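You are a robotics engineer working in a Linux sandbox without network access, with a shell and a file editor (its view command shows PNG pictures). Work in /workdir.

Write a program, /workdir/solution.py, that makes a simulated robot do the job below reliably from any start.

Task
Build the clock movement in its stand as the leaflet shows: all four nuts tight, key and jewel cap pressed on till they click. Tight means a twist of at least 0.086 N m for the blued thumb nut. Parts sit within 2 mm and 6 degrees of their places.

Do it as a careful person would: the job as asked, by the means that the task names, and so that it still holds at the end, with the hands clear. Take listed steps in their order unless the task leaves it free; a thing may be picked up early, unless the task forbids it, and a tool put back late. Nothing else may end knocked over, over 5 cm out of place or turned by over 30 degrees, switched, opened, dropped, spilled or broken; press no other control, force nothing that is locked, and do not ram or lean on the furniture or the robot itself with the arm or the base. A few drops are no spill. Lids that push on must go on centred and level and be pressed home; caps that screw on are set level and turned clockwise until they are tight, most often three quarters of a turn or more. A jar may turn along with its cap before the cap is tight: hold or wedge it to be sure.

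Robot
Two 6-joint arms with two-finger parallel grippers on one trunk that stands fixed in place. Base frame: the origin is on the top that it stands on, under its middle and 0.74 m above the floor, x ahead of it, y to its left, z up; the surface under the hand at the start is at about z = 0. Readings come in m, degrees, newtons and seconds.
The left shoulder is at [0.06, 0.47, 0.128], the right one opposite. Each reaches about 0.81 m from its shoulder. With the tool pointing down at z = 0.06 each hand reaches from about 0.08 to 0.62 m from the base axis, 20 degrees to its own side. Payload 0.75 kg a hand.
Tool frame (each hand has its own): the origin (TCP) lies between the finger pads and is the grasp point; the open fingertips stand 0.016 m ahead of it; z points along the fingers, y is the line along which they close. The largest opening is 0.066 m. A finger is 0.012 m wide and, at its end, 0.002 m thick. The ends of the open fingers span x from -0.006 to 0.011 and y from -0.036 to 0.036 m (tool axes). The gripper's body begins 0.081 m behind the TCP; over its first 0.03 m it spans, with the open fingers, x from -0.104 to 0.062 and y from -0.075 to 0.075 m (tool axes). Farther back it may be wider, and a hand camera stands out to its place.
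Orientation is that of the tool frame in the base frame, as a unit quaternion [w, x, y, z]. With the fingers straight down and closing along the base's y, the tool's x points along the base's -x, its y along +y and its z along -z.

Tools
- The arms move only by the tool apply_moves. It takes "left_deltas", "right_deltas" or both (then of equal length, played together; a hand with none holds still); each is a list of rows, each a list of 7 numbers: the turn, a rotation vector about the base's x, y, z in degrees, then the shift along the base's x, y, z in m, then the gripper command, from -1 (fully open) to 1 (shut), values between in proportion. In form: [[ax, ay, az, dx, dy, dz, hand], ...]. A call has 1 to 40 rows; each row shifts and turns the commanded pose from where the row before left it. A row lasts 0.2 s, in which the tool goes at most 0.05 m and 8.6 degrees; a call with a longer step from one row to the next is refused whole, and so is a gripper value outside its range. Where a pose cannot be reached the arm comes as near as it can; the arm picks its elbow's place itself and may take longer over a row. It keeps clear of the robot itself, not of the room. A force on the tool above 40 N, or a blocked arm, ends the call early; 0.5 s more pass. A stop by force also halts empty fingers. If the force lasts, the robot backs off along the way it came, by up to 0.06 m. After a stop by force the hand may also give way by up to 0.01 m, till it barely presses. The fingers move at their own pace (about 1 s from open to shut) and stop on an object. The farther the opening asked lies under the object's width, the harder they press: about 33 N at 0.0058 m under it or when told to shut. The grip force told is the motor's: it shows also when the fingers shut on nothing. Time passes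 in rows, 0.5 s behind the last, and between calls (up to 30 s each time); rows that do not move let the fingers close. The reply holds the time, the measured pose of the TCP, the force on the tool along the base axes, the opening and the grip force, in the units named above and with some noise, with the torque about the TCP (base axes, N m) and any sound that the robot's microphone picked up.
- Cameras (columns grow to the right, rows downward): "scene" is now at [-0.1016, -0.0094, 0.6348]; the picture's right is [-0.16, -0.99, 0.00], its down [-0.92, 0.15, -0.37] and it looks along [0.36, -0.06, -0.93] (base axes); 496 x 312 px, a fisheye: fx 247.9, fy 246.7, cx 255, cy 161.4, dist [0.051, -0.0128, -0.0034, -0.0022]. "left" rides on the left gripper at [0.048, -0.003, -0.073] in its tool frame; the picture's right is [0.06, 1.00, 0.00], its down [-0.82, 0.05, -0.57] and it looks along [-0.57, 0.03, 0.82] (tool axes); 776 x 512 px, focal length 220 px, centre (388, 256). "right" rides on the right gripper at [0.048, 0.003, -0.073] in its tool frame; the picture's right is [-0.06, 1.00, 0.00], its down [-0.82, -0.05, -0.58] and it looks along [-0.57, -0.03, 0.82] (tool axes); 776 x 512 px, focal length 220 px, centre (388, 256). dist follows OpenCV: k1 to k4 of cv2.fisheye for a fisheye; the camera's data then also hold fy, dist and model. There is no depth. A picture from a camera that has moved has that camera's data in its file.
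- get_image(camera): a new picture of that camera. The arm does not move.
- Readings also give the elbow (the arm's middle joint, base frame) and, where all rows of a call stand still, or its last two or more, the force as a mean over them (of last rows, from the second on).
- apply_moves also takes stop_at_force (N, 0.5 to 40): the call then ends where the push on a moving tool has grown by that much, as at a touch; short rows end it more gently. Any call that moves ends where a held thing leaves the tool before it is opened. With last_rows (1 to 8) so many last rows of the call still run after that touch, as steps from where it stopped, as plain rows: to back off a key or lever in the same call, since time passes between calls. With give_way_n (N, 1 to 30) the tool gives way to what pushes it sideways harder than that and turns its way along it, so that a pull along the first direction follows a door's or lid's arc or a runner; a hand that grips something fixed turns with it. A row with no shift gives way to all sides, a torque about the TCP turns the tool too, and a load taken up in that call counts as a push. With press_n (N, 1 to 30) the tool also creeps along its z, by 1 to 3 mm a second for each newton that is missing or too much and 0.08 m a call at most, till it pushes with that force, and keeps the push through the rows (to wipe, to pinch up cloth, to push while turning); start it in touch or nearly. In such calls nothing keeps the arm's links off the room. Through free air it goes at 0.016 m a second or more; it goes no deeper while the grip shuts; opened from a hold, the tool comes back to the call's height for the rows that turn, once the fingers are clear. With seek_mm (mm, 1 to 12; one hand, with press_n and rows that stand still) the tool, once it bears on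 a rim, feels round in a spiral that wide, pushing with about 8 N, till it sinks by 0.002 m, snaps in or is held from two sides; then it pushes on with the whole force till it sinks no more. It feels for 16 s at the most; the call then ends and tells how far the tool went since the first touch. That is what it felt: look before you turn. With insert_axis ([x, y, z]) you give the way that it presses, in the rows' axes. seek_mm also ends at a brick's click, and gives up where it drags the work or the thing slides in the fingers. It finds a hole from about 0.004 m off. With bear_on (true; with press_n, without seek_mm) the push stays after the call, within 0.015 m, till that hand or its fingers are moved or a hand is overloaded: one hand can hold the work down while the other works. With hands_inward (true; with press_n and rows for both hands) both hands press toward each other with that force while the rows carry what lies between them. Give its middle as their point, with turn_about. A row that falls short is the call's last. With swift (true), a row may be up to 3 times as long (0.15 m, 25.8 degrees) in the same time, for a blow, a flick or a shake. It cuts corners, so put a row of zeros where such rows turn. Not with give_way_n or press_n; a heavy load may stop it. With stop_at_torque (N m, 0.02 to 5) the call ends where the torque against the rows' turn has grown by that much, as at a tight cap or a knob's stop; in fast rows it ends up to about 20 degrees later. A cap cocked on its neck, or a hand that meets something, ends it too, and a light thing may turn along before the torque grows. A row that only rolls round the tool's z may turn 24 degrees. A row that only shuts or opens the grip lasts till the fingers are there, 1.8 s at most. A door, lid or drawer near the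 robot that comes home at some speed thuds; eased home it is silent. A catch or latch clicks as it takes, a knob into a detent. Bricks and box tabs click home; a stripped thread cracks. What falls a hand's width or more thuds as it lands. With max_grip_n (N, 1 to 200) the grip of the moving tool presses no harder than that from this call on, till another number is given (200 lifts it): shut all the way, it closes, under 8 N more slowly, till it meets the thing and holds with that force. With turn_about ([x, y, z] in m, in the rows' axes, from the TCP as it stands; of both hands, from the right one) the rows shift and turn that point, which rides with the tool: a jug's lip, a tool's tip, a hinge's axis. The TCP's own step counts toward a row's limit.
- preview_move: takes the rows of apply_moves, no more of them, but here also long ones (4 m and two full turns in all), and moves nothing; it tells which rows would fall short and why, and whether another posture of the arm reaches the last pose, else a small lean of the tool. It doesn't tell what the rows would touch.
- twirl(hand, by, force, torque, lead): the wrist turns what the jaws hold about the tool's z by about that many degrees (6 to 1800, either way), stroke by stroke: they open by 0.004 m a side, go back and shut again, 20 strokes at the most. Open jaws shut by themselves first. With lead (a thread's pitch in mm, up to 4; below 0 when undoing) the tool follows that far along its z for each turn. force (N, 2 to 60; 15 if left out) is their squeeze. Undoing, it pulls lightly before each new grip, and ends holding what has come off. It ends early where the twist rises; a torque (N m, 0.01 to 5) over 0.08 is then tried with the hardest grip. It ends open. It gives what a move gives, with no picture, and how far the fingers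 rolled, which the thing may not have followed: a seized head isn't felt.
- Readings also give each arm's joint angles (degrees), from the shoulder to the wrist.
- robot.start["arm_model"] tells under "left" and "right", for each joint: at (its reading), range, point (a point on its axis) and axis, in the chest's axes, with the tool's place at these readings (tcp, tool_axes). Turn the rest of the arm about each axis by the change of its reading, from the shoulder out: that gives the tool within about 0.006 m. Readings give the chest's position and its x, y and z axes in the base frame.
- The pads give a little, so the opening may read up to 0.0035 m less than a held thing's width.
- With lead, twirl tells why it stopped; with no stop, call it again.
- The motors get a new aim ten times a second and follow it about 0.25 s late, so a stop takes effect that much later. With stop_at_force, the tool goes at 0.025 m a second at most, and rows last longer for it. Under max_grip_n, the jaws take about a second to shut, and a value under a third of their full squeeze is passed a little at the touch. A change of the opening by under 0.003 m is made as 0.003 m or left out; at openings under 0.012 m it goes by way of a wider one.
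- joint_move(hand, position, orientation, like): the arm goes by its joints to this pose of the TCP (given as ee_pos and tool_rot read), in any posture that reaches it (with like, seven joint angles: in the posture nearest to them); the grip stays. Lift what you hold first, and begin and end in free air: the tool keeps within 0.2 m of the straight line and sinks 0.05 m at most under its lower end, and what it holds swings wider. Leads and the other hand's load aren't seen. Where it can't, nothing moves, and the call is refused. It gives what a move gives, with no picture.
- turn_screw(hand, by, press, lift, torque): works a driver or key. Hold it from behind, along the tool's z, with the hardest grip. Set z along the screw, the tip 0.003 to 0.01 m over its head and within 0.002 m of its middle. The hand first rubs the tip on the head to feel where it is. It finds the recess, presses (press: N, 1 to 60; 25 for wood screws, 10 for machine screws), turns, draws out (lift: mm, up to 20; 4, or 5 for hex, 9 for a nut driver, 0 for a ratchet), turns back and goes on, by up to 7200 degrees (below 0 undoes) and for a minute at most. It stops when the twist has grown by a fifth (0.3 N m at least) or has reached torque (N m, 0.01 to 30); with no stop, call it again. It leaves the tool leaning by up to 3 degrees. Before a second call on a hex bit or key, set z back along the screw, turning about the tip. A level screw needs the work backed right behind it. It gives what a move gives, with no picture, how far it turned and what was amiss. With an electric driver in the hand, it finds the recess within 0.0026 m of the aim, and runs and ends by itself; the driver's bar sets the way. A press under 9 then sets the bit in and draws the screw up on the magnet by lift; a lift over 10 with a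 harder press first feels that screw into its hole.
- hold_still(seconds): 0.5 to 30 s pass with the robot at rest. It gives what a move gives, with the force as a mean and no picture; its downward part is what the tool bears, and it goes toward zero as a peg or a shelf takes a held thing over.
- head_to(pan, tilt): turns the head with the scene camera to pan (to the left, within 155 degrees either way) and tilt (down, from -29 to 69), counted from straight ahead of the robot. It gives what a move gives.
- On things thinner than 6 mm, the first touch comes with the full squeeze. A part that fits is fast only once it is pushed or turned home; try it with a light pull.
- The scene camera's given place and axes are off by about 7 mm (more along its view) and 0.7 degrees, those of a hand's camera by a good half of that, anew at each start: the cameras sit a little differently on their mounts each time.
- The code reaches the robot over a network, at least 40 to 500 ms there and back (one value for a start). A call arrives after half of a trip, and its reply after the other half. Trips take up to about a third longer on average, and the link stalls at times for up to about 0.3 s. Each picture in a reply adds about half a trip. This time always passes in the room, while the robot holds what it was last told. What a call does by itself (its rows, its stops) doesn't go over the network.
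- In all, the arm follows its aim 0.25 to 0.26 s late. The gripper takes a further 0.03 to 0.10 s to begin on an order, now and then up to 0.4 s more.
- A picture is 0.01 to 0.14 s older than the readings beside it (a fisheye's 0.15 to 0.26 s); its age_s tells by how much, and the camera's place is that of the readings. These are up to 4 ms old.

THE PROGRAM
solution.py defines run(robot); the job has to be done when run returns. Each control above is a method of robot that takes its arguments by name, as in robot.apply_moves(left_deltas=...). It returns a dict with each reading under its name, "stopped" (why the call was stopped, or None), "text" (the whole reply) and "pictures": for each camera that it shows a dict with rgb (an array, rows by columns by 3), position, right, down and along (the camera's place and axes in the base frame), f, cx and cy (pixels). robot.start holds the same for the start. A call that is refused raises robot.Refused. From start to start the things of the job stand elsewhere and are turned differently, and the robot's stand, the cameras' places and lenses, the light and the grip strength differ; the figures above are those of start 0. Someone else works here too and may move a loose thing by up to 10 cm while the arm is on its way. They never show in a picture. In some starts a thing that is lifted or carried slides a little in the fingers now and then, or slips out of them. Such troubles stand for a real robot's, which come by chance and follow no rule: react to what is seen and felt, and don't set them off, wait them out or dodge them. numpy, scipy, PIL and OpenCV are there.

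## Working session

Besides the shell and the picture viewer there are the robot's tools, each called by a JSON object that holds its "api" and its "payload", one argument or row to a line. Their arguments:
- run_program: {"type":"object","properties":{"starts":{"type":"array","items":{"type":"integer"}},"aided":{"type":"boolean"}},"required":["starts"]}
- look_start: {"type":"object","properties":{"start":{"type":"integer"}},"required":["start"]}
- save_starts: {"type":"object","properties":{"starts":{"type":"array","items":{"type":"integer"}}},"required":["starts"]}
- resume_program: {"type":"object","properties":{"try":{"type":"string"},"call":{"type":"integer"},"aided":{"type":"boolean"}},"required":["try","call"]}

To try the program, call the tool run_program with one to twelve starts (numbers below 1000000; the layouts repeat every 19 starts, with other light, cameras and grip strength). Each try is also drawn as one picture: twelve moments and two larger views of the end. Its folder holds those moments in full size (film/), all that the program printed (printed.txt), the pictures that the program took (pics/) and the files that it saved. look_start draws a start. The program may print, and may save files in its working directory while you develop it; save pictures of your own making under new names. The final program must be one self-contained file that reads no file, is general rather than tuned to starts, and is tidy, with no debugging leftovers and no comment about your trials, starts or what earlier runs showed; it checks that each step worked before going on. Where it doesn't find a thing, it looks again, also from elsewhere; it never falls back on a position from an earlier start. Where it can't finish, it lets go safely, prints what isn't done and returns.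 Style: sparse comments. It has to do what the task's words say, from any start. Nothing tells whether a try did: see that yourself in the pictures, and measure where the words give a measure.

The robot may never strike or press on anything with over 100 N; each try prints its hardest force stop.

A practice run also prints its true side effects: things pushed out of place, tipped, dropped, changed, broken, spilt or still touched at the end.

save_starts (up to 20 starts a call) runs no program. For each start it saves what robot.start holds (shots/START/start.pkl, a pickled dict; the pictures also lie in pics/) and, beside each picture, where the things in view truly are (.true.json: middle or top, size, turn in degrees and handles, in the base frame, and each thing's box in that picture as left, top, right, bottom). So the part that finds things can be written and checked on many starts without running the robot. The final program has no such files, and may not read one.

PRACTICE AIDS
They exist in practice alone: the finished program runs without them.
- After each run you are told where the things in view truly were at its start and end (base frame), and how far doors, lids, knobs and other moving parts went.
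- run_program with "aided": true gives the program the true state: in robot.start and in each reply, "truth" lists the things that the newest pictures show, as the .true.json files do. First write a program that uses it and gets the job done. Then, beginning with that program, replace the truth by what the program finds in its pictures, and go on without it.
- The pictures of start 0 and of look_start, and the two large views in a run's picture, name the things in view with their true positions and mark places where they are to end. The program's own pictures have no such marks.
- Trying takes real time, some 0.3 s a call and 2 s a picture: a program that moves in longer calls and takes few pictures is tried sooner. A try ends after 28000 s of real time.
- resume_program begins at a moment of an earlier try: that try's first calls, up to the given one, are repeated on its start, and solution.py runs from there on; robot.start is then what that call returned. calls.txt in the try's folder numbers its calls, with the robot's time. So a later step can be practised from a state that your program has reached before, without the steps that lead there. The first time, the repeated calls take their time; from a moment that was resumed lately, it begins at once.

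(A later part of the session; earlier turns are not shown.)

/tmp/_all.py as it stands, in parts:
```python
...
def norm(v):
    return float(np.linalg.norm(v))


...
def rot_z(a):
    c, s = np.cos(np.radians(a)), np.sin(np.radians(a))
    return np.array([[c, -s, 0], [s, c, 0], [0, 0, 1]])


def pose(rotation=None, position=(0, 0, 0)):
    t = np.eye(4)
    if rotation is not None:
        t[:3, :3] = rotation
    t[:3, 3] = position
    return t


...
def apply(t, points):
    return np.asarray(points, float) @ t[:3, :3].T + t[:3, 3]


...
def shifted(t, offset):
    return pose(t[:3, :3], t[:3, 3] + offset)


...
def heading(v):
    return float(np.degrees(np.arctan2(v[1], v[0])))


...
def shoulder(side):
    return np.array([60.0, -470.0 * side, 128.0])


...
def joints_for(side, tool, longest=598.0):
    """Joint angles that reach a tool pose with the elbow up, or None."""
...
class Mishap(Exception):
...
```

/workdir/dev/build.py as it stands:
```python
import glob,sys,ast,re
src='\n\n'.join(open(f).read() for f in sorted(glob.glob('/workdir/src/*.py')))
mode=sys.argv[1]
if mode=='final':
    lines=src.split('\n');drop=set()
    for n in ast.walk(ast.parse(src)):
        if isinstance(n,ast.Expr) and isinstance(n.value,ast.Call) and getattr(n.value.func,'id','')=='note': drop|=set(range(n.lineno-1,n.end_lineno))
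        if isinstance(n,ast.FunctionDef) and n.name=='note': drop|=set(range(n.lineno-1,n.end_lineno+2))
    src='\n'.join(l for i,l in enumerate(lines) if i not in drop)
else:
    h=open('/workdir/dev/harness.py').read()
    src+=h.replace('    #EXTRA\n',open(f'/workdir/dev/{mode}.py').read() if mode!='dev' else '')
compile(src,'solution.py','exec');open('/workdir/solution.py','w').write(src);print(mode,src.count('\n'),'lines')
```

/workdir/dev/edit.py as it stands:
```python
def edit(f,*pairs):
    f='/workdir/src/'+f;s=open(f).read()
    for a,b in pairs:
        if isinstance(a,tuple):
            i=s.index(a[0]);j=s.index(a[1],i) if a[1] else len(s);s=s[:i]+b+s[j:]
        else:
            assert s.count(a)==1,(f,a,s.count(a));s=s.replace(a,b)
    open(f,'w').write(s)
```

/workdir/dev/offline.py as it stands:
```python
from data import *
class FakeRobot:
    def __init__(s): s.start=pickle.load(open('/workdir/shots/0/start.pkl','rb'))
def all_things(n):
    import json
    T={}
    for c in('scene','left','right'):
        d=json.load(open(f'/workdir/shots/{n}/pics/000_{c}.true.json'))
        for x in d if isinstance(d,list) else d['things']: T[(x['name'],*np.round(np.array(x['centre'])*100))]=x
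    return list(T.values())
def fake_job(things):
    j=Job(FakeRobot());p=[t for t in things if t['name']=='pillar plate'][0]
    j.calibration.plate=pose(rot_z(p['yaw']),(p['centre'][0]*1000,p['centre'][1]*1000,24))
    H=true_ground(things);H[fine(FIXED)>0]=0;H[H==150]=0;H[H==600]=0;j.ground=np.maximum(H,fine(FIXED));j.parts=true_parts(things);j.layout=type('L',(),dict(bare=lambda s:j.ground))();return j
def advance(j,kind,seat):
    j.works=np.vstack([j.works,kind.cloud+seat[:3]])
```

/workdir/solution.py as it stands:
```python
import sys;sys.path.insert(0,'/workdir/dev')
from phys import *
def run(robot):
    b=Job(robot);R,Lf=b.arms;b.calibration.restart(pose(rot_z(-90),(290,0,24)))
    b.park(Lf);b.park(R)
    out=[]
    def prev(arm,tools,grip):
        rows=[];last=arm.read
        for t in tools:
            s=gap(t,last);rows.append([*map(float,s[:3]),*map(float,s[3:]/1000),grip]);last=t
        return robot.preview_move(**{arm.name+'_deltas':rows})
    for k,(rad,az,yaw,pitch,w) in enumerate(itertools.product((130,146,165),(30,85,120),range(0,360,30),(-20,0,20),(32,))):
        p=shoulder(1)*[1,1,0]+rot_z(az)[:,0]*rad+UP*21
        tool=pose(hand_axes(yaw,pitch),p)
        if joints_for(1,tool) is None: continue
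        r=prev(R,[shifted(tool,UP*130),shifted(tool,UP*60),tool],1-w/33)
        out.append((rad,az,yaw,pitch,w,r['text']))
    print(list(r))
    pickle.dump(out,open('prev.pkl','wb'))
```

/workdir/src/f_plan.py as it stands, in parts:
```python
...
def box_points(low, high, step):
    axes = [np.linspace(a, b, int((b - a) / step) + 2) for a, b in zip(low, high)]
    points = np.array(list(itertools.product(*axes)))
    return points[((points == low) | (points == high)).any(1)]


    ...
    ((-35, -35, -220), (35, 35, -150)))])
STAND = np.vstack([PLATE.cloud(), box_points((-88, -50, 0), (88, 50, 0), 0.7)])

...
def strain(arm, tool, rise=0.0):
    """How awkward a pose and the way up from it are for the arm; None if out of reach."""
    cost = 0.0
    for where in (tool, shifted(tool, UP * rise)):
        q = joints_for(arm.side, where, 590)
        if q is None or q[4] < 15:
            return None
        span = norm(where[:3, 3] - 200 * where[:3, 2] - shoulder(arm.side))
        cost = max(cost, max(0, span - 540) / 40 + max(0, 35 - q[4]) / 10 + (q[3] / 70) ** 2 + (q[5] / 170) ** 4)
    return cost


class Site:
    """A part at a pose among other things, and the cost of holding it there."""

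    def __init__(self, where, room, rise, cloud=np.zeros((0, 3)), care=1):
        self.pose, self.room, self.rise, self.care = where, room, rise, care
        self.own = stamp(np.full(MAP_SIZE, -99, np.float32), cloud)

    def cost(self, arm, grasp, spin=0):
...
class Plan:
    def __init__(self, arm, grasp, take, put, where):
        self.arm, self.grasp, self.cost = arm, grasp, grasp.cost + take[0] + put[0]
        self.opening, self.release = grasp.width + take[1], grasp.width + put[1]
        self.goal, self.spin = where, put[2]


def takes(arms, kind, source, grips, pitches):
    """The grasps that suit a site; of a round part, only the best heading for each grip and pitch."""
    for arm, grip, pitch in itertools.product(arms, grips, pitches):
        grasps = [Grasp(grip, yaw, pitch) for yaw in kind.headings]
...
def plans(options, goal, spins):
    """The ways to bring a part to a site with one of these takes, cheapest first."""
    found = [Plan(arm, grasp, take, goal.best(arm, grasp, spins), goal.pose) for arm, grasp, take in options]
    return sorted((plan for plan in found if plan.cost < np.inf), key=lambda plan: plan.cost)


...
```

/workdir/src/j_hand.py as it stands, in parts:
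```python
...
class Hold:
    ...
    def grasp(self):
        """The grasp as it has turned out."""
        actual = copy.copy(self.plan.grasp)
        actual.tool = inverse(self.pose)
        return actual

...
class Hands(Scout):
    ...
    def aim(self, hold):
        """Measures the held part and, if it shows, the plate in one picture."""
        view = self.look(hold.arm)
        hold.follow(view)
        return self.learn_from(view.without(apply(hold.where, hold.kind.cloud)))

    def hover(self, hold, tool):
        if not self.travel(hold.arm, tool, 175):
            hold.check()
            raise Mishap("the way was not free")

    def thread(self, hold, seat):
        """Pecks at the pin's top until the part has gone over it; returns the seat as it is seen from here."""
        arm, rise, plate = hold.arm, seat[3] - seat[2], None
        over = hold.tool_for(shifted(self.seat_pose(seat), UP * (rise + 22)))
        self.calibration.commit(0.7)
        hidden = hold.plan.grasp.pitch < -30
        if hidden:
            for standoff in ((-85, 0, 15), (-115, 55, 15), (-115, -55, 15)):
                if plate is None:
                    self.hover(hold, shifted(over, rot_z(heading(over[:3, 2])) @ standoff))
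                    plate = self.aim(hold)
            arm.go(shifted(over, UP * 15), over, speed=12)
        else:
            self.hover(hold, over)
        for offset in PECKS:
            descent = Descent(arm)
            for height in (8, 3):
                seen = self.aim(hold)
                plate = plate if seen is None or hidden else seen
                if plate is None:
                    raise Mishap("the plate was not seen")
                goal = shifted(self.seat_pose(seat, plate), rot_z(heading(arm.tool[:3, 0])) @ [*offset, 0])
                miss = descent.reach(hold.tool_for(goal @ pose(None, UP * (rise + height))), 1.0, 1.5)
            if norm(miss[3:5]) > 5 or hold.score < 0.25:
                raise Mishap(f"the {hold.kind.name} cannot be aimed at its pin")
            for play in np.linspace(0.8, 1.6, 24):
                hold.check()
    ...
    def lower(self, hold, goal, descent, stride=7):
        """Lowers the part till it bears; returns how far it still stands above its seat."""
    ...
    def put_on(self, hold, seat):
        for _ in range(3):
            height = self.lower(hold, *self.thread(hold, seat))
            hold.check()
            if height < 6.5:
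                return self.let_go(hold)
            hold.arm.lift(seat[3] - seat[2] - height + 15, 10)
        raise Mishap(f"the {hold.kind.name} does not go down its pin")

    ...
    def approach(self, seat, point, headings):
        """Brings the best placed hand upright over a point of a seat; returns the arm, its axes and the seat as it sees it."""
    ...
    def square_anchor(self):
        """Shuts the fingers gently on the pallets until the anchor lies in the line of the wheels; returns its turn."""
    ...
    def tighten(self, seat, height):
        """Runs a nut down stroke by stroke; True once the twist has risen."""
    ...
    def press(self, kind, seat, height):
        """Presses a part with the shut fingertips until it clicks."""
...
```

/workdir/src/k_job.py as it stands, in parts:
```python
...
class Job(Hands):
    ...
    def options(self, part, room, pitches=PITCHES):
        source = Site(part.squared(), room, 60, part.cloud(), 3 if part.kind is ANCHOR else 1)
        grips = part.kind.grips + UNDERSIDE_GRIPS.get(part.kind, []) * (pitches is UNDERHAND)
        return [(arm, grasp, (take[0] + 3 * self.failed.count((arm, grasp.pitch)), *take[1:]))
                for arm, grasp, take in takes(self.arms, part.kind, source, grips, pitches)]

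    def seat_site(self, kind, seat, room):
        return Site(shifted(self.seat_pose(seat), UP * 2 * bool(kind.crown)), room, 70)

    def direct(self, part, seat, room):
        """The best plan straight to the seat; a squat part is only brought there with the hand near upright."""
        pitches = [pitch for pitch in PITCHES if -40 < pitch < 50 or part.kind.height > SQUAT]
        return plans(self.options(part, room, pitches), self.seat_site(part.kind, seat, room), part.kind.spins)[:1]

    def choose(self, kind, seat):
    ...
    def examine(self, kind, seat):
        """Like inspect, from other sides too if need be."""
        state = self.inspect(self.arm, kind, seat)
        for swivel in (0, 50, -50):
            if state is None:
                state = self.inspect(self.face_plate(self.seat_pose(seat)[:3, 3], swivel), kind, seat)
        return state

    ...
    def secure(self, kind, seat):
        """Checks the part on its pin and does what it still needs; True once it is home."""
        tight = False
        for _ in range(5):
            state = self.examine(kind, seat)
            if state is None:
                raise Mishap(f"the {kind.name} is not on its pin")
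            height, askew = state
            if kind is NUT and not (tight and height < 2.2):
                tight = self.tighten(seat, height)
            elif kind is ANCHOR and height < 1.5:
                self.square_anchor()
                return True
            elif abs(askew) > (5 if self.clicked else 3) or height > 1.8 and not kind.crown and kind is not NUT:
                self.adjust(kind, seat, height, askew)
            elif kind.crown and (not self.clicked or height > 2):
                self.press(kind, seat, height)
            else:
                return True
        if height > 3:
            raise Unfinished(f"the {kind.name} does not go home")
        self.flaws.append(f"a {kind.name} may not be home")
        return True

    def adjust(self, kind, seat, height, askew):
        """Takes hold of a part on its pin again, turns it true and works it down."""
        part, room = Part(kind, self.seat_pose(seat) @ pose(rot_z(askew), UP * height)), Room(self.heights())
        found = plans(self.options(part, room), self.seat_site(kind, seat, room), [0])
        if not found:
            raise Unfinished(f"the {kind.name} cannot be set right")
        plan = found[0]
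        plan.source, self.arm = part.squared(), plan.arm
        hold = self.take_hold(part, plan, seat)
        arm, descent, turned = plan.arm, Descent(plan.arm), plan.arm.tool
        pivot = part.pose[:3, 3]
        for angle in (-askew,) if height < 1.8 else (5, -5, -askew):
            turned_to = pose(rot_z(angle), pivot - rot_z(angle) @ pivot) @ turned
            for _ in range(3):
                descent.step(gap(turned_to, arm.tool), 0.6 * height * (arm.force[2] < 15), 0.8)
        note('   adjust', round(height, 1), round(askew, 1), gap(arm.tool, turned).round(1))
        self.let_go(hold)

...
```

```bash
cd /workdir/dev; python - <<'E'
from edit import edit
edit('f_plan.py',
('''STAND = np.vstack''','''KNUCKLES = box_points((-28, -75, -90), (28, 75, -90), 30)
STAND = np.vstack'''),
('''    cost = 0.0
    for where in (tool, shifted(tool, UP * rise)):
        q = joints_for(arm.side, where, 590)
        if q is None or q[4] < 15:
            return None
        span = norm(where[:3, 3] - 200 * where[:3, 2] - shoulder(arm.side))
        cost = max(cost, max(0, span - 540) / 40 + max(0, 35 - q[4]) / 10 + (q[3] / 70) ** 2 + (q[5] / 170) ** 4)
    return cost
''','''    cost = 0.0
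    for where in (tool, shifted(tool, UP * rise)):
        q = joints_for(arm.side, where, 590)
        if q is None or q[4] < 15:
            return None
        span = norm(where[:3, 3] - 200 * where[:3, 2] - shoulder(arm.side))
        cost = max(cost, max(0, span - 540) / 40 + max(0, 35 - q[4]) / 10 + (q[3] / 70) ** 2 + (q[5] / 170) ** 4)
    elbow_room = np.hypot(*(apply(tool, KNUCKLES) - shoulder(arm.side))[:, :2].T).min()
    return cost + max(0, 136 - elbow_room) / 2 if elbow_room > 105 else None


def standoffs(arm, tool):
    """For a hand that leans back so far that its fingers hide the plate, the poses nearby from which it shows."""
    turned = rot_z(heading(tool[:3, 2]))
    tools = [shifted(tool, turned @ (x, y, 15)) for x, y in ((-85, 0), (-115, 55), (-115, -55), (-90, 75), (-90, -75))]
    return [tool for tool in tools if joints_for(arm.side, tool, 592) is not None]
'''),
('''        self.goal, self.spin = where, put[2]
''','''        self.goal, self.spin = where, put[2]
        self.blind = grasp.pitch < -30

    def sees_plate(self, rise):
        return not self.blind or standoffs(self.arm, shifted(self.goal @ pose(rot_z(self.spin)) @ self.grasp.tool, UP * rise))
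'''))
edit('j_hand.py',
(('''        hidden = hold.plan.grasp.pitch < -30
''','''            arm.go(shifted(over, UP * 15)'''),'''        if hold.plan.blind:
            for tool in standoffs(arm, over):
                if plate is None:
                    self.hover(hold, tool)
                    plate = self.aim(hold)
            if plate is None:
                raise Mishap("the plate was not seen")
'''),
('plate = plate if seen is None or hidden else seen','plate = plate if seen is None or hold.plan.blind else seen'),
('''            height = self.lower(hold, *self.thread(hold, seat))
''','''            goal, descent = self.thread(hold, seat)
            # The key must not snap on before its turn has been checked.
            height = self.lower(hold, shifted(goal, UP * 2.5 * (hold.kind is KEY)), descent)
'''))
edit('k_job.py',
('''        return plans(self.options(part, room, pitches), self.seat_site(part.kind, seat, room), part.kind.spins)[:1]
''','''        found = plans(self.options(part, room, pitches), self.seat_site(part.kind, seat, room), part.kind.spins)
        return [plan for plan in found if plan.sees_plate(seat[3] - seat[2] + 22)][:1]
'''),
(('''        tight = False
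        for _ in range(5):''','''        if height > 3:
            raise Unfinished'''),'''        tight = False
        if kind is KEY:
            self.approach(seat, UP * 40, kind.headings)
        for _ in range(7):
            state = self.examine(kind, seat)
            if state is None:
                raise Mishap(f"the {kind.name} is not on its pin")
            height, askew = state
            if kind is NUT:
                if tight and height < 2.2:
                    return True
                tight = self.tighten(seat, height)
            elif kind is ANCHOR and height < 1.5:
                self.square_anchor()
                return True
            elif kind.crown and self.clicked and height < 2:
                self.flaws += [f"the {kind.name} is askew"] * (abs(askew) > 6)
                return True
            elif abs(askew) > 3 or height > 1.8 and not kind.crown:
                self.adjust(kind, seat, height, askew)
            elif kind.crown:
                self.press(kind, seat, height)
            else:
                return True
'''),
('''        pivot = part.pose[:3, 3]
        for angle in (-askew,) if height < 1.8 else (5, -5, -askew):
''','''        pivot, stuck = part.pose[:3, 3], height > 1.8 and not kind.crown
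        for angle in (5, -5, -askew) if stuck else (-askew,):
'''),
('0.6 * height * (arm.force[2] < 15), 0.8)','0.6 * height * (stuck and arm.force[2] < 15), 0.8)'),
)
E
cat /tmp/p1.py; cd /workdir; timeout 550 python -u /tmp/p1.py 21 23 31 2>&1 | cut -c1-220 | tail -12
```

```text
import sys;sys.path.insert(0,'/workdir/dev')
from offline import *
for n in map(int,sys.argv[1:]):
    j=fake_job(dataset(n)[1]);t=time.time();out=[]
    for kind,seat in j.todo:
        if any(p.kind is kind for p in j.parts):
          for _ in range(3):
            try: part,plan,direct=j.choose(kind,seat)
            except Unfinished as e: out.append('FAIL '+kind.name+str([p.middle.round() for p in j.parts if p.kind is kind]));j.parts.remove([p for p in j.parts if p.kind is kind][0]);break
            if direct:
                out.append(f'{kind.name[:5]} {plan.cost:.0f} y{plan.grasp.yaw*bool(kind.period)} p{plan.grasp.pitch}')
                j.parts.remove(part);break
            out.append(f'RELAY {kind.name} {plan.cost:.0f} t{angle_between(plan.goal[:3,2],UP):.0f}');part.pose=plan.goal
        advance(j,kind,seat)
    print(n,j.plate[:2,3].round(),round(time.time()-t),'s',', '.join(out),flush=True)
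21 [290.   0.] 9 s sprin 1 y0 p10, large 0 y0 p10, mediu 0 y0 p10, small 2 y0 p-10, escap 2 y0 p10, palle 3 y45 p10, pilla 1 y0 p20, pilla 2 y0 p20, pilla 0 y0 p10, pilla 0 y0 p10, cross 0 y90 p10, strai 1 y90 p10, thumb
23 [ 290. -100.] 8 s sprin 1 y0 p10, large 1 y0 p20, mediu 2 y0 p32, small 0 y0 p10, escap 6 y0 p32, palle 2 y165 p20, pilla 0 y0 p10, pilla 0 y0 p10, pilla 0 y0 p10, pilla 2 y0 p-22, cross 0 y90 p10, strai 0 y90 p10, th
31 [240. -50.] 10 s sprin 1 y0 p10, large 0 y0 p10, mediu 1 y0 p10, small 1 y0 p20, escap 3 y0 p20, palle 6 y45 p20, pilla 0 y0 p10, pilla 0 y0 p10, pilla 0 y0 p10, pilla 0 y0 p10, cross 0 y90 p10, strai 1 y90 p10, thumb
```

```bash
cd /workdir; timeout 550 python -u /tmp/p1.py 6 9 21 22 23 30 31 33 2>&1 | awk '{n=split($0,a,", "); printf "%s ... ", substr($0,1,20); for(i=1;i<=n;i++) if (a[i] ~ /RELAY|FAIL|windi/) printf "%s, ", a[i]; print ""}'; python dev/build.py chaos
```

```text
6 [290.   0.] 8 s sp ... windi 8 y90 p-55, 
9 [ 240. -100.] 10 s ... RELAY winding key 10 t90, windi 9 y90 p55, 
21 [290.   0.] 8 s s ... RELAY winding key 10 t90, windi 7 y270 p-62, 
22 [290.   0.] 9 s s ... RELAY thumb nut 9 t0, windi 7 y90 p-62, 
23 [ 290. -100.] 8 s ... windi 7 y90 p-62, 
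30 [290.   0.] 8 s s ... RELAY winding key 12 t90, windi 7 y270 p-62, 
31 [240. -50.] 12 s  ... RELAY winding key 9 t5, windi 0 y180 p10, 
33 [290.   0.] 14 s  ... RELAY pallet anchor 7 t0, windi 9 y270 p55, 
chaos 2375 lines
```

{"api": "run_program", "payload": {
  "starts": [1,2,3,6,7,11],
  "aided": true
}}

```text
start 1: the program ran to its end; ended at 6772 s after 5170 calls; force stops 0; side effects: none; picture: runs/034_start1/film.png
truly, at the start (base frame, m): spring barrel middle [0.143, 0.023, 0.01], turned 80.0 degrees; large clock wheel middle [0.182, 0.303, 0.019], turned -154.0 degrees; medium clock wheel middle [0.467, 0.187, 0.019], turned 81.0 degrees; small clock wheel middle [0.124, 0.166, 0.019], turned -41.0 degrees; escape wheel middle [0.375, -0.016, 0.019], turned 2.0 degrees; pallet anchor middle [0.258, 0.151, 0.027], turned -67.0 degrees; brass pillar middle [0.335, -0.251, 0.027], turned 65.0 degrees; brass pillar middle [0.232, -0.23, 0.019], turned -151.0 degrees; brass pillar middle [0.467, -0.221, 0.019], turned -11.0 degrees; straight bridge middle [0.464, 0.035, 0.02], turned -88.0 degrees; cross bridge middle [0.468, -0.062, 0.021], turned -88.0 degrees; ratchet wheel middle [0.459, 0.252, 0.004], turned -62.0 degrees; balance wheel middle [0.448, 0.369, 0.005], turned 115.0 degrees; blued thumb nut middle [0.366, 0.03, 0.006], turned -45.0 degrees; blued thumb nut middle [0.353, -0.17, 0.014], turned -145.0 degrees; blued thumb nut middle [0.074, -0.257, 0.006], turned -56.0 degrees
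truly, at the end (base frame, m): spring barrel middle [0.29, 0.05, 0.034], turned 66.0 degrees; large clock wheel middle [0.29, 0.021, 0.043], turned 179.0 degrees; medium clock wheel middle [0.29, -0.003, 0.043], turned 67.0 degrees; small clock wheel middle [0.29, -0.025, 0.043], turned -33.0 degrees; escape wheel middle [0.29, -0.044, 0.043], turned 24.0 degrees; pallet anchor middle [0.268, 0.109, 0.008], turned 130.0 degrees; brass pillar middle [0.323, -0.014, 0.043], turned 79.0 degrees; brass pillar middle [0.258, -0.014, 0.043], turned -157.0 degrees; straight bridge middle [0.29, 0.05, 0.064], turned -91.0 degrees; cross bridge middle [0.29, -0.021, 0.064], turned -90.0 degrees; ratchet wheel middle [0.29, 0.049, 0.071], turned 61.0 degrees; balance wheel middle [0.29, -0.063, 0.071], turned 24.0 degrees; blued thumb nut middle [0.257, 0.05, 0.072], turned 34.0 degrees; blued thumb nut middle [0.323, 0.05, 0.072], turned 164.0 degrees; blued thumb nut middle [0.258, -0.014, 0.073], turned -45.0 degrees; winding key middle [0.29, 0.05, 0.091], turned 90.0 degrees
Trying again: the medium wheel is not in the fingers.
Trying again: the pallet anchor is not in the fingers.
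Trying again: the pallet anchor is not in the fingers.
Trying again: the pallet anchor is not in the fingers.
Trying again: the pallet anchor is not in the fingers.
Trying again: the pallet anchor is not in the fingers.
Trying again: the pallet anchor is not in the fingers.
Trying again: the pallet anchor is not in the fingers.
Trying again: the pallet anchor is not in the fingers.
Trying again: the pallet anchor is not in the fingers.
Trying again: the pallet anchor is not in the fingers.
Trying again: the pallet anchor is not in the fingers.
Trying again: the pallet anchor is not in the fingers.
Trying again: the pallet anchor is not in the fingers.
Trying again: the pallet anchor is not in the fingers.
SKIPPED the pallet anchor could not be fitted
Trying again: the straight bridge is not in the fingers.
Trying again: the thumb nut is not where it was.
Trying again: the thumb nut is not in the fingers.
Trying again: the ratchet wheel is not in the fingers.
Trying again: the ratchet wheel is not in the fingers.
Trying again: the ratchet wheel is not where it was.
Trying again: the ratchet wheel is not in the fingers.
)
    ~~~~~~~~~^^
  File "solution.py", line 2068, in build
    self.install(kind, seat)
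    ~~~~~~~~~~~~^^^^^^^^^^^^
  File "solution.py", line 2365, in install2
    try: install(s, kind, seat)
         ~~~~~~~^^^^^^^^^^^^^^^
  File "solution.py", line 2088, in install
    if placed and self.secure(kind, seat):
                  ~~~~~~~~~~~^^^^^^^^^^^^
  File "solution.py", line 2226, in secure
    self.flaws += [f"the {kind.name} is askew"] * (abs(askew) > 6)
                  ~~~~~~~~~~~~~~~~~~~~~~~~~~~~~~^~~~~~~~~~~~~~~~~~
TypeError: can't multiply sequence by non-int of type 'numpy.bool'

real 4146 s 335 pics

start 2: the program ran to its end; ended at 4403 s after 2899 calls; force stops 1, the hardest at 40 N; side effects: none; picture: runs/034_start2/film.png
truly, at the start (base frame, m): spring barrel middle [0.174, 0.022, 0.01], turned 125.0 degrees; large clock wheel middle [0.443, 0.325, 0.019], turned -13.0 degrees; medium clock wheel middle [0.133, 0.112, 0.019], turned 26.0 degrees; small clock wheel middle [0.111, 0.326, 0.019], turned 47.0 degrees; escape wheel middle [0.29, 0.201, 0.027], turned 177.0 degrees; pallet anchor middle [0.215, 0.263, 0.027], turned -10.0 degrees; brass pillar middle [0.259, -0.141, 0.027], turned 41.0 degrees; brass pillar middle [0.49, -0.265, 0.019], turned -10.0 degrees; brass pillar middle [0.411, -0.282, 0.019], turned 38.0 degrees; brass pillar middle [0.205, -0.233, 0.019], turned 106.0 degrees; straight bridge middle [0.438, 0.036, 0.02], turned -97.0 degrees; cross bridge middle [0.426, -0.06, 0.021], turned -97.0 degrees; ratchet wheel middle [0.474, 0.223, 0.004], turned -98.0 degrees; balance wheel middle [0.414, 0.11, 0.006], turned 30.0 degrees; blued thumb nut middle [0.376, -0.164, 0.006], turned 123.0 degrees; blued thumb nut middle [0.129, -0.226, 0.006], turned -113.0 degrees
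truly, at the end (base frame, m): spring barrel middle [0.29, 0.05, 0.034], turned 141.0 degrees; large clock wheel middle [0.29, 0.021, 0.043], turned -103.0 degrees; medium clock wheel middle [0.29, -0.003, 0.043], turned 46.0 degrees; small clock wheel middle [0.29, -0.025, 0.043], turned 178.0 degrees; escape wheel middle [0.29, -0.044, 0.043], turned 172.0 degrees; pallet anchor middle [0.29, -0.058, 0.043], turned -91.0 degrees; brass pillar middle [0.323, 0.05, 0.043], turned 51.0 degrees; brass pillar middle [0.323, -0.014, 0.043], turned 126.0 degrees; straight bridge middle [0.29, 0.049, 0.064], turned -90.0 degrees; cross bridge middle [0.29, -0.021, 0.064], turned -90.0 degrees; ratchet wheel middle [0.378, 0.03, 0.014], turned 24.0 degrees; balance wheel middle [0.29, -0.063, 0.071], turned 120.0 degrees; blued thumb nut middle [0.323, 0.05, 0.072], turned 105.0 degrees; blued thumb nut middle [0.323, -0.014, 0.072], turned -177.0 degrees; winding key middle [0.514, 0.05, 0.005], turned -21.0 degrees; jewel cap middle [0.29, -0.063, 0.081], turned -140.0 degrees
Trying again: the large wheel is not in the fingers.
Trying again: the escape wheel is not in the fingers.
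Trying again: the cross bridge is not in the fingers.
Trying again: the cross bridge is not in the fingers.
Trying again: the fingers did not get down beside the cross bridge.
Trying again: the fingers did not get down beside the cross bridge.
Trying again: the cross bridge is not in the fingers.
Trying again: the balance wheel is not in the fingers.
Trying again: the ratchet wheel is not in the fingers.
Trying again: the ratchet wheel is not on its pin.
Trying again: the ratchet wheel is not in the fingers.
SKIPPED the ratchet wheel cannot be got at
Trying again: the winding key is not in the fingers.
SKIPPED the winding key cannot be got at
The movement is built.
real 2558 s 543 pics

start 3: the program ran to its end; ended at 4341 s after 2891 calls; force stops 0; side effects: none; picture: runs/034_start3/film.png
truly, at the start (base frame, m): spring barrel middle [0.136, 0.191, 0.01], turned -84.0 degrees; large clock wheel middle [0.055, 0.248, 0.019], turned -84.0 degrees; medium clock wheel middle [0.174, 0.061, 0.019], turned 3.0 degrees; small clock wheel middle [0.275, 0.121, 0.019], turned 65.0 degrees; escape wheel middle [0.373, 0.366, 0.019], turned -39.0 degrees; pallet anchor middle [0.454, 0.327, 0.019], turned -43.0 degrees; brass pillar middle [0.447, -0.16, 0.019], turned -51.0 degrees; brass pillar middle [0.341, -0.328, 0.027], turned 50.0 degrees; brass pillar middle [0.359, -0.084, 0.019], turned 150.0 degrees; brass pillar middle [0.126, -0.107, 0.019], turned 34.0 degrees; straight bridge middle [0.43, 0.04, 0.02], turned -90.0 degrees; cross bridge middle [0.43, -0.057, 0.021], turned -90.0 degrees; ratchet wheel middle [0.395, 0.189, 0.012], turned 37.0 degrees; balance wheel middle [0.258, 0.278, 0.014], turned 120.0 degrees; blued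 thumb nut middle [0.202, -0.177, 0.006], turned 159.0 degrees; blued thumb nut middle [0.378, -0.164, 0.009], turned -76.0 degrees
truly, at the end (base frame, m): spring barrel middle [0.29, 0.05, 0.034], turned -56.0 degrees; large clock wheel middle [0.29, 0.022, 0.043], turned -66.0 degrees; medium clock wheel middle [0.29, -0.003, 0.043], turned -10.0 degrees; small clock wheel middle [0.29, -0.024, 0.043], turned 10.0 degrees; escape wheel middle [0.29, -0.043, 0.043], turned -76.0 degrees; pallet anchor middle [0.29, -0.058, 0.043], turned -91.0 degrees; brass pillar middle [0.256, -0.014, 0.043], turned 82.0 degrees; brass pillar middle [0.322, -0.013, 0.043], turned -22.0 degrees; straight bridge middle [0.29, 0.05, 0.064], turned -90.0 degrees; cross bridge middle [0.29, -0.02, 0.064], turned -90.0 degrees; ratchet wheel middle [0.289, 0.05, 0.071], turned 101.0 degrees; balance wheel middle [0.29, -0.062, 0.071], turned 43.0 degrees; blued thumb nut middle [0.257, -0.013, 0.072], turned 61.0 degrees; blued thumb nut middle [0.257, 0.05, 0.072], turned -6.0 degrees; blued thumb nut middle [0.323, 0.05, 0.072], turned 39.0 degrees; winding key middle [0.29, 0.05, 0.091], turned -88.0 degrees
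Trying again: the spring barrel is not in the fingers.
Trying again: the small wheel is not in the fingers.
Trying again: the pillar is not in the fingers.
Trying again: the thumb nut is not in the fingers.
Trying again: the balance wheel is not in the fingers.
Trying again: the jewel cap is not in the fingers.
)
    ~~~~~~~~~^^
  File "solution.py", line 2068, in build
    self.install(kind, seat)
    ~~~~~~~~~~~~^^^^^^^^^^^^
  File "solution.py", line 2365, in install2
    try: install(s, kind, seat)
         ~~~~~~~^^^^^^^^^^^^^^^
  File "solution.py", line 2088, in install
    if placed and self.secure(kind, seat):
                  ~~~~~~~~~~~^^^^^^^^^^^^
  File "solution.py", line 2226, in secure
    self.flaws += [f"the {kind.name} is askew"] * (abs(askew) > 6)
                  ~~~~~~~~~~~~~~~~~~~~~~~~~~~~~~^~~~~~~~~~~~~~~~~~
TypeError: can't multiply sequence by non-int of type 'numpy.bool'

real 2077 s 439 pics

start 6: the program ran to its end; ended at 6119 s after 5028 calls; force stops 1, the hardest at 40 N; side effects: none; picture: runs/034_start6/film.png
truly, at the start (base frame, m): spring barrel middle [0.13, 0.078, 0.01], turned 97.0 degrees; large clock wheel middle [0.189, 0.347, 0.019], turned -147.0 degrees; medium clock wheel middle [0.385, 0.195, 0.027], turned 103.0 degrees; small clock wheel middle [0.192, 0.188, 0.019], turned -75.0 degrees; escape wheel middle [0.437, 0.308, 0.019], turned -173.0 degrees; pallet anchor middle [0.451, 0.102, 0.019], turned 8.0 degrees; brass pillar middle [0.191, -0.201, 0.027], turned 103.0 degrees; brass pillar middle [0.516, -0.23, 0.019], turned -1.0 degrees; brass pillar middle [0.317, -0.135, 0.019], turned -55.0 degrees; brass pillar middle [0.404, -0.3, 0.019], turned 13.0 degrees; straight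 bridge middle [0.447, 0.036, 0.02], turned -95.0 degrees; cross bridge middle [0.438, -0.061, 0.021], turned -95.0 degrees; ratchet wheel middle [0.358, 0.011, 0.004], turned -97.0 degrees; balance wheel middle [0.477, 0.18, 0.005], turned 83.0 degrees; blued thumb nut middle [0.477, -0.168, 0.006], turned -55.0 degrees; blued thumb nut middle [0.23, -0.293, 0.014], turned -10.0 degrees
truly, at the end (base frame, m): spring barrel middle [0.29, 0.051, 0.034], turned 127.0 degrees; large clock wheel middle [0.29, 0.022, 0.043], turned 138.0 degrees; medium clock wheel middle [0.289, -0.002, 0.043], turned 91.0 degrees; small clock wheel middle [0.289, -0.024, 0.043], turned -145.0 degrees; escape wheel middle [0.289, -0.043, 0.043], turned -173.0 degrees; pallet anchor middle [0.289, -0.058, 0.043], turned -90.0 degrees; brass pillar middle [0.257, -0.013, 0.043], turned 90.0 degrees; brass pillar middle [0.323, -0.013, 0.043], turned -160.0 degrees; brass pillar middle [0.323, 0.05, 0.043], turned -115.0 degrees; straight bridge middle [0.29, 0.05, 0.064], turned -90.0 degrees; cross bridge middle [0.29, -0.02, 0.064], turned -90.0 degrees; ratchet wheel middle [0.289, 0.05, 0.071], turned 42.0 degrees; balance wheel middle [0.29, -0.062, 0.071], turned 68.0 degrees; blued thumb nut middle [0.26, -0.041, 0.03], turned 24.0 degrees; blued thumb nut middle [0.323, -0.013, 0.072], turned -14.0 degrees; blued thumb nut middle [0.257, 0.05, 0.072], turned 109.0 degrees
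Trying again: the spring barrel is not in the fingers.
Trying again: the small wheel is not in the fingers.
Trying again: the pillar is not in the fingers.
Trying again: the fingers did not get down beside the pillar.
Trying again: the fingers did not get down beside the pillar.
Trying again: the fingers did not get down beside the pillar.
Trying again: the thumb nut is not in the fingers.
Trying again: the thumb nut has turned in the fingers.
Trying again: the jewel cap is not in the fingers.
)
    ~~~~~~~~~^^
  File "solution.py", line 2068, in build
    self.install(kind, seat)
    ~~~~~~~~~~~~^^^^^^^^^^^^
  File "solution.py", line 2365, in install2
    try: install(s, kind, seat)
         ~~~~~~~^^^^^^^^^^^^^^^
  File "solution.py", line 2088, in install
    if placed and self.secure(kind, seat):
                  ~~~~~~~~~~~^^^^^^^^^^^^
  File "solution.py", line 2226, in secure
    self.flaws += [f"the {kind.name} is askew"] * (abs(askew) > 6)
                  ~~~~~~~~~~~~~~~~~~~~~~~~~~~~~~^~~~~~~~~~~~~~~~~~
TypeError: can't multiply sequence by non-int of type 'numpy.bool'

real 3803 s 342 pics

start 7: the program ran to its end; ended at 5214 s after 3030 calls; force stops 0; side effects: none; picture: runs/034_start7/film.png
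truly, at the start (base frame, m): spring barrel middle [0.256, 0.256, 0.01], turned 57.0 degrees; large clock wheel middle [0.401, 0.186, 0.027], turned -6.0 degrees; medium clock wheel middle [0.186, -0.161, 0.019], turned -106.0 degrees; small clock wheel middle [0.456, 0.025, 0.019], turned -145.0 degrees; escape wheel middle [0.175, -0.022, 0.019], turned -163.0 degrees; pallet anchor middle [0.383, 0.261, 0.019], turned -36.0 degrees; brass pillar middle [0.171, 0.028, 0.019], turned 29.0 degrees; brass pillar middle [0.374, -0.273, 0.019], turned 3.0 degrees; straight bridge middle [0.423, -0.074, 0.02], turned -98.0 degrees; cross bridge middle [0.41, -0.169, 0.021], turned -98.0 degrees; ratchet wheel middle [0.327, 0.034, 0.012], turned -10.0 degrees; balance wheel middle [0.131, 0.101, 0.005], turned 3.0 degrees; blued thumb nut middle [0.41, -0.355, 0.006], turned 129.0 degrees; blued thumb nut middle [0.408, -0.315, 0.006], turned -4.0 degrees; blued thumb nut middle [0.226, -0.452, 0.006], turned -19.0 degrees; winding key middle [0.241, 0.056, 0.013], turned -151.0 degrees
truly, at the end (base frame, m): spring barrel middle [0.29, -0.05, 0.034], turned 117.0 degrees; large clock wheel middle [0.29, -0.078, 0.043], turned -60.0 degrees; medium clock wheel middle [0.29, -0.102, 0.043], turned -102.0 degrees; small clock wheel middle [0.29, -0.124, 0.043], turned -131.0 degrees; escape wheel middle [0.29, -0.143, 0.043], turned -139.0 degrees; pallet anchor middle [0.378, 0.272, 0.008], turned 7.0 degrees; brass pillar middle [0.323, -0.113, 0.043], turned 172.0 degrees; brass pillar middle [0.324, -0.049, 0.043], turned -16.0 degrees; brass pillar middle [0.257, -0.113, 0.043], turned 36.0 degrees; straight bridge middle [0.342, -0.067, 0.021], turned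 -93.0 degrees; cross bridge middle [0.291, -0.12, 0.064], turned -90.0 degrees; ratchet wheel middle [0.29, -0.049, 0.048], turned -102.0 degrees; balance wheel middle [0.29, -0.162, 0.071], turned -25.0 degrees; blued thumb nut middle [0.323, -0.05, 0.072], turned 143.0 degrees; blued thumb nut middle [0.257, -0.113, 0.072], turned 6.0 degrees; blued thumb nut middle [0.257, -0.05, 0.072], turned -8.0 degrees
Trying again: the medium wheel is not in the fingers.
Trying again: the pallet anchor is not in the fingers.
Trying again: the pallet anchor is not in the fingers.
SKIPPED the pallet anchor cannot be got at
Trying again: the straight bridge is not in the fingers.
SKIPPED the straight bridge was not found
Trying again: the ratchet wheel is not in the fingers.
Trying again: the ratchet wheel is not on its pin.
SKIPPED the ratchet wheel was not found
)
    ~~~~~~~~~^^
  File "solution.py", line 2068, in build
    self.install(kind, seat)
    ~~~~~~~~~~~~^^^^^^^^^^^^
  File "solution.py", line 2365, in install2
    try: install(s, kind, seat)
         ~~~~~~~^^^^^^^^^^^^^^^
  File "solution.py", line 2088, in install
    if placed and self.secure(kind, seat):
                  ~~~~~~~~~~~^^^^^^^^^^^^
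  File "solution.py", line 2226, in secure
    self.flaws += [f"the {kind.name} is askew"] * (abs(askew) > 6)
                  ~~~~~~~~~~~~~~~~~~~~~~~~~~~~~~^~~~~~~~~~~~~~~~~~
TypeError: can't multiply sequence by non-int of type 'numpy.bool'

real 3067 s 580 pics

start 11: the program ran to its end; ended at 4116 s after 2380 calls; force stops 0; side effects: none; picture: runs/034_start11/film.png
truly, at the start (base frame, m): spring barrel middle [0.1, -0.129, 0.01], turned -41.0 degrees; large clock wheel middle [0.182, 0.001, 0.019], turned -118.0 degrees; medium clock wheel middle [0.382, 0.295, 0.027], turned 85.0 degrees; small clock wheel middle [0.374, 0.107, 0.019], turned 48.0 degrees; escape wheel middle [0.484, 0.117, 0.019], turned 174.0 degrees; pallet anchor middle [0.125, 0.255, 0.019], turned 89.0 degrees; brass pillar middle [0.421, -0.322, 0.019], turned -153.0 degrees; brass pillar middle [0.263, -0.376, 0.019], turned 61.0 degrees; brass pillar middle [0.417, -0.235, 0.019], turned 37.0 degrees; straight bridge middle [0.43, 0.04, 0.02], turned -90.0 degrees; cross bridge middle [0.43, -0.057, 0.021], turned -90.0 degrees; ratchet wheel middle [0.227, 0.151, 0.01], turned 103.0 degrees; balance wheel middle [0.171, 0.2, 0.005], turned -115.0 degrees; blued thumb nut middle [0.407, -0.173, 0.006], turned -113.0 degrees; blued thumb nut middle [0.496, -0.24, 0.006], turned -171.0 degrees; blued thumb nut middle [0.357, -0.116, 0.006], turned -82.0 degrees
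truly, at the end (base frame, m): spring barrel middle [0.29, 0.05, 0.034], turned 2.0 degrees; large clock wheel middle [0.29, 0.022, 0.043], turned -139.0 degrees; medium clock wheel middle [0.29, -0.003, 0.043], turned 54.0 degrees; small clock wheel middle [0.29, -0.024, 0.043], turned 36.0 degrees; escape wheel middle [0.29, -0.043, 0.043], turned 64.0 degrees; pallet anchor middle [0.29, -0.058, 0.043], turned -91.0 degrees; brass pillar middle [0.323, -0.013, 0.043], turned -98.0 degrees; brass pillar middle [0.257, -0.014, 0.043], turned 11.0 degrees; straight bridge middle [0.29, 0.05, 0.064], turned -90.0 degrees; cross bridge middle [0.29, -0.021, 0.064], turned -90.0 degrees; ratchet wheel middle [0.29, 0.05, 0.071], turned 129.0 degrees; balance wheel middle [0.29, -0.062, 0.071], turned 153.0 degrees; blued thumb nut middle [0.257, -0.014, 0.072], turned -136.0 degrees; blued thumb nut middle [0.257, 0.05, 0.072], turned -164.0 degrees; blued thumb nut middle [0.323, -0.013, 0.072], turned -122.0 degrees; blued thumb nut middle [0.323, 0.05, 0.072], turned -113.0 degrees
Trying again: the large wheel is not in the fingers.
Trying again: the escape wheel is not in the fingers.
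Trying again: the cross bridge is not in the fingers.
Trying again: the straight bridge is not in the fingers.
Trying again: the balance wheel is not in the fingers.
Trying again: the ratchet wheel is not in the fingers.
Trying again: the winding key is not in the fingers.
)
    ~~~~~~~~~^^
  File "solution.py", line 2068, in build
    self.install(kind, seat)
    ~~~~~~~~~~~~^^^^^^^^^^^^
  File "solution.py", line 2365, in install2
    try: install(s, kind, seat)
         ~~~~~~~^^^^^^^^^^^^^^^
  File "solution.py", line 2088, in install
    if placed and self.secure(kind, seat):
                  ~~~~~~~~~~~^^^^^^^^^^^^
  File "solution.py", line 2226, in secure
    self.flaws += [f"the {kind.name} is askew"] * (abs(askew) > 6)
                  ~~~~~~~~~~~~~~~~~~~~~~~~~~~~~~^~~~~~~~~~~~~~~~~~
TypeError: can't multiply sequence by non-int of type 'numpy.bool'

real 2201 s 354 pics
```

```bash
cd /workdir/runs; sed -n '/CHAOS drop thumb/,/balance wheel at/p' 034_start6/notes.txt | grep -v "peck\|lower\|sight\|follow" | sed -E 's/np.float64//g; s/array//g' | cut -c1-170 | awk '/stroke/{s++; if (s%14!=1) next} {print}' | head -70
```

```text
[916s 244p 1017m] CHAOS drop thumb nut [ 469. -158.  110.]
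[916s 244p 1019m] PRINT Trying again: the thumb nut is not in the fingers.
[929s 250p 1035m] identify 12 1 [] -> []
[930s 250p 1035m] thumb nut at [ 434. -212.    5.] tilt 0 right 30 10 cost 0.7 direct
[934s 252p 1043m]    reach [ 0.   0.  -0.1 -0.1 -0.3 -0. ] -0.1
[957s 256p 1072m]    inspect 0.69 0.81 [-0.4 -0.7  0.1 -0.   0.1  4.1] [0.69 0.68 0.21]
[968s 257p 1093m]    stroke 280 [-0.2  0.3 -1.5] 17.9 0.0 None
[1073s 257p 1211m]    STOPPED left stopped in row 1 (left hand): the held thing left the tool; the commanded pose is now the  [248.  40.  92.] [ 0.3  0.5 -1.7]
[1086s 257p 1225m]    twists [ 0.    0.02 -0.02  0.05  0.02 -0.03  0.04  0.08  0.06  0.04  0.02  0.04  0.02  0.02 -0.01] 0.0 0.0
[1111s 257p 1255m]    twists [0.   0.16 0.13 0.   0.11 0.18 0.15 0.19 0.24] 17.1 17.6
[1115s 258p 1261m]    inspect 0.75 0.83 [ 0.2  0.4 -0.   0.1 -0.1  0.1] [0.75 0.75 0.21]
[1115s 258p 1261m] thumb nut at [ 538. -291.    3.] tilt 0 right 15 20 cost 1.2 direct
[1126s 260p 1279m]    reach [ 0.1 -0.1  0.1  0.9 -0.4  0.5] -0.2
[1128s 261p 1283m] PRINT Trying again: the thumb nut has turned in the fingers.
[1146s 263p 1308m] thumb nut at [ 359. -363.    6.] tilt 0 right 285 32 cost 1.9 direct
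[1152s 265p 1319m]    reach [-0.1  0.2  0.3 -0.6 -0.3 -0.5] -3.4
[1178s 269p 1359m]    inspect 0.65 0.78 [-0.1 -0.7 -0.  -0.2  0.1  4. ] [0.65 0.65 0.17]
[1250s 270p 1444m]    stroke 280 [-0.8  0.6  0.1] 17.6 -0.03 None
[1306s 270p 1506m]    STOPPED left stopped in row 4 (left hand): the held thing left the tool; the commanded pose is now the  [314.  40.  89.] [-0.9  2.2 -2. ]
[1306s 270p 1506m]    twists [0.   0.17 0.18 0.16 0.06 0.07 0.1  0.16 0.02] 0.0 17.4
[1310s 271p 1514m]    inspect 0.74 0.83 [-0.3  0.5  0.   0.3 -0.   0.9] [0.74 0.74 0.23]
[1310s 271p 1514m] thumb nut at [ 467. -240.    2.] tilt 0 right 30 10 cost 0.0 direct
[1317s 273p 1525m]    reach [-0.1  0.   0.1 -0.1  0.  -0.1] 0.1
[1334s 277p 1550m]    inspect 0.6 0.83 [ 0.   0.2  0.   0.1 -0.1 -3.1] [0.6  0.33 0.24]
[1512s 278p 1813m]    stroke 280 [0.7 0.  4.7] 17.4 0.02 None
[1580s 279p 1888m]    inspect 0.52 0.82 [ 0.1  0.1 -0.   0.1  0.1 -2.5] [0.52 0.29 0.2 ]
[1769s 280p 2150m]    stroke 280 [-0.7  1.4  0.5] 17.6 0.0 None
[1867s 281p 2269m]    inspect 0.55 0.82 [ 0.3 -0.9 -0.  -0.4 -0.1 -3.1] [0.55 0.29 0.18]
[2037s 282p 2467m]    stroke 280 [ 0.5 -0.9  0.7] 17.9 0.02 None
[2185s 283p 2635m]    inspect 0.52 0.82 [-0.1  0.1 -0.   0.2  0.1 -2.4] [0.52 0.3  0.19]
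[2306s 284p 2795m]    stroke 280 [ 0.9 -1.  -1.2] 17.4 0.07 None
[2474s 285p 2981m]    inspect 0.55 0.82 [ 0.1 -0.2  0.  -0.   0.  -2.7] [0.55 0.3  0.19]
[2549s 286p 3091m]    stroke 280 [0.2 1.4 4.2] 11.2 0.05 None
[2567s 286p 3119m]    twists [ 0.   -0.01 -0.02] 11.2 17.4
[2735s 287p 3357m]    inspect 0.55 0.82 [ 0.2 -0.4  0.  -0.2 -0.  -2.5] [0.55 0.31 0.2 ]
[2773s 288p 3396m]    twists [ 0.    0.04  0.04  0.06  0.03  0.    0.    0.02  0.02  0.04  0.02  0.05 -0.01  0.   -0.01] 17.6 17.6
[2777s 288p 3406m]    stroke 0 [-0.   0.1  3.5] 11.2 0.04 None
[2798s 288p 3430m]    twists [ 0.    0.04 -0.04  0.07  0.01  0.01 -0.03  0.01  0.01 -0.01  0.02 -0.03 -0.05 -0.02 -0.02] 17.4 17.4
[3031s 288p 3759m]    stroke 280 [ 0.6 -0.6  2.3] 17.4 0.06 None
[3034s 289p 3765m]    inspect 0.59 0.82 [ 0.2 -0.3  0.  -0.2  0.1 -3.2] [0.59 0.31 0.18]
[3124s 290p 3895m]    STOPPED right stopped in row 1 (right hand): the held thing left the tool; the commanded pose is now the [255. -15.  95.] [-1.4 -4.7 -1.5]
[3146s 290p 3921m]    twists [ 0.    0.03  0.03  0.02  0.05  0.01 -0.01  0.01  0.08  0.05  0.    0.03  0.03  0.06  0.02] 17.4 17.4
[3167s 290p 3950m]    STOPPED right stopped in row 2 (right hand): the force on the tool passed its limit at 40 N (the reading [270. -35.  87.] [4.7 7.5 7.6]
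[3226s 290p 4016m]    twists [0.   0.03 0.02 0.02 0.02 0.05 0.04 0.07 0.09 0.06 0.08 0.02 0.   0.03 0.06] 4.2 3.9
[3236s 290p 4031m]    STOPPED right stopped in row 1 (right hand): the held thing left the tool; the commanded pose is now the [253. -14.  93.] [-3.  -6.3 -2. ]
[3263s 290p 4056m]    twists [0.   0.04 0.04 0.   0.01 0.08 0.06 0.04 0.02 0.09 0.07 0.05 0.03 0.07 0.07] 4.8 4.2
[3300s 290p 4096m]    twists [0.   0.04 0.04 0.06 0.04 0.06 0.06 0.05 0.07 0.06 0.09 0.08 0.03 0.05 0.07] 4.5 4.2
[3359s 290p 4158m]    stroke 280 [ 0.9  2.4 -0.3] 4.5 0.03 None
[3402s 290p 4204m] thumb nut at [ 227. -294.   14.] tilt 0 right 30 10 cost 0.0 direct
[3407s 292p 4214m]    reach [-0.1 -0.1  0.2 -0.1  0.6  0.3] -0.6
[3428s 296p 4239m]    inspect 0.67 0.82 [-0.  -0.1 -0.  -0.2  0.1  4.1] [0.67 0.67 0.28]
[3584s 297p 4410m]    twists [0.   0.2  0.19] 17.6 17.6
[3587s 298p 4414m]    inspect 0.52 0.82 [-0.4 -0.7  0.1 -0.2  0.2  0.3] [0.52 0.5  0.12]
[3590s 300p 4417m]    inspect 0.71 0.38 [-0.4  0.1  1.2 -0.1 -0.1 -0.9] [0.71]
[3591s 300p 4417m] balance wheel at [476. 179.   4.] tilt 0 left 315 10 cost 1.2 direct
```

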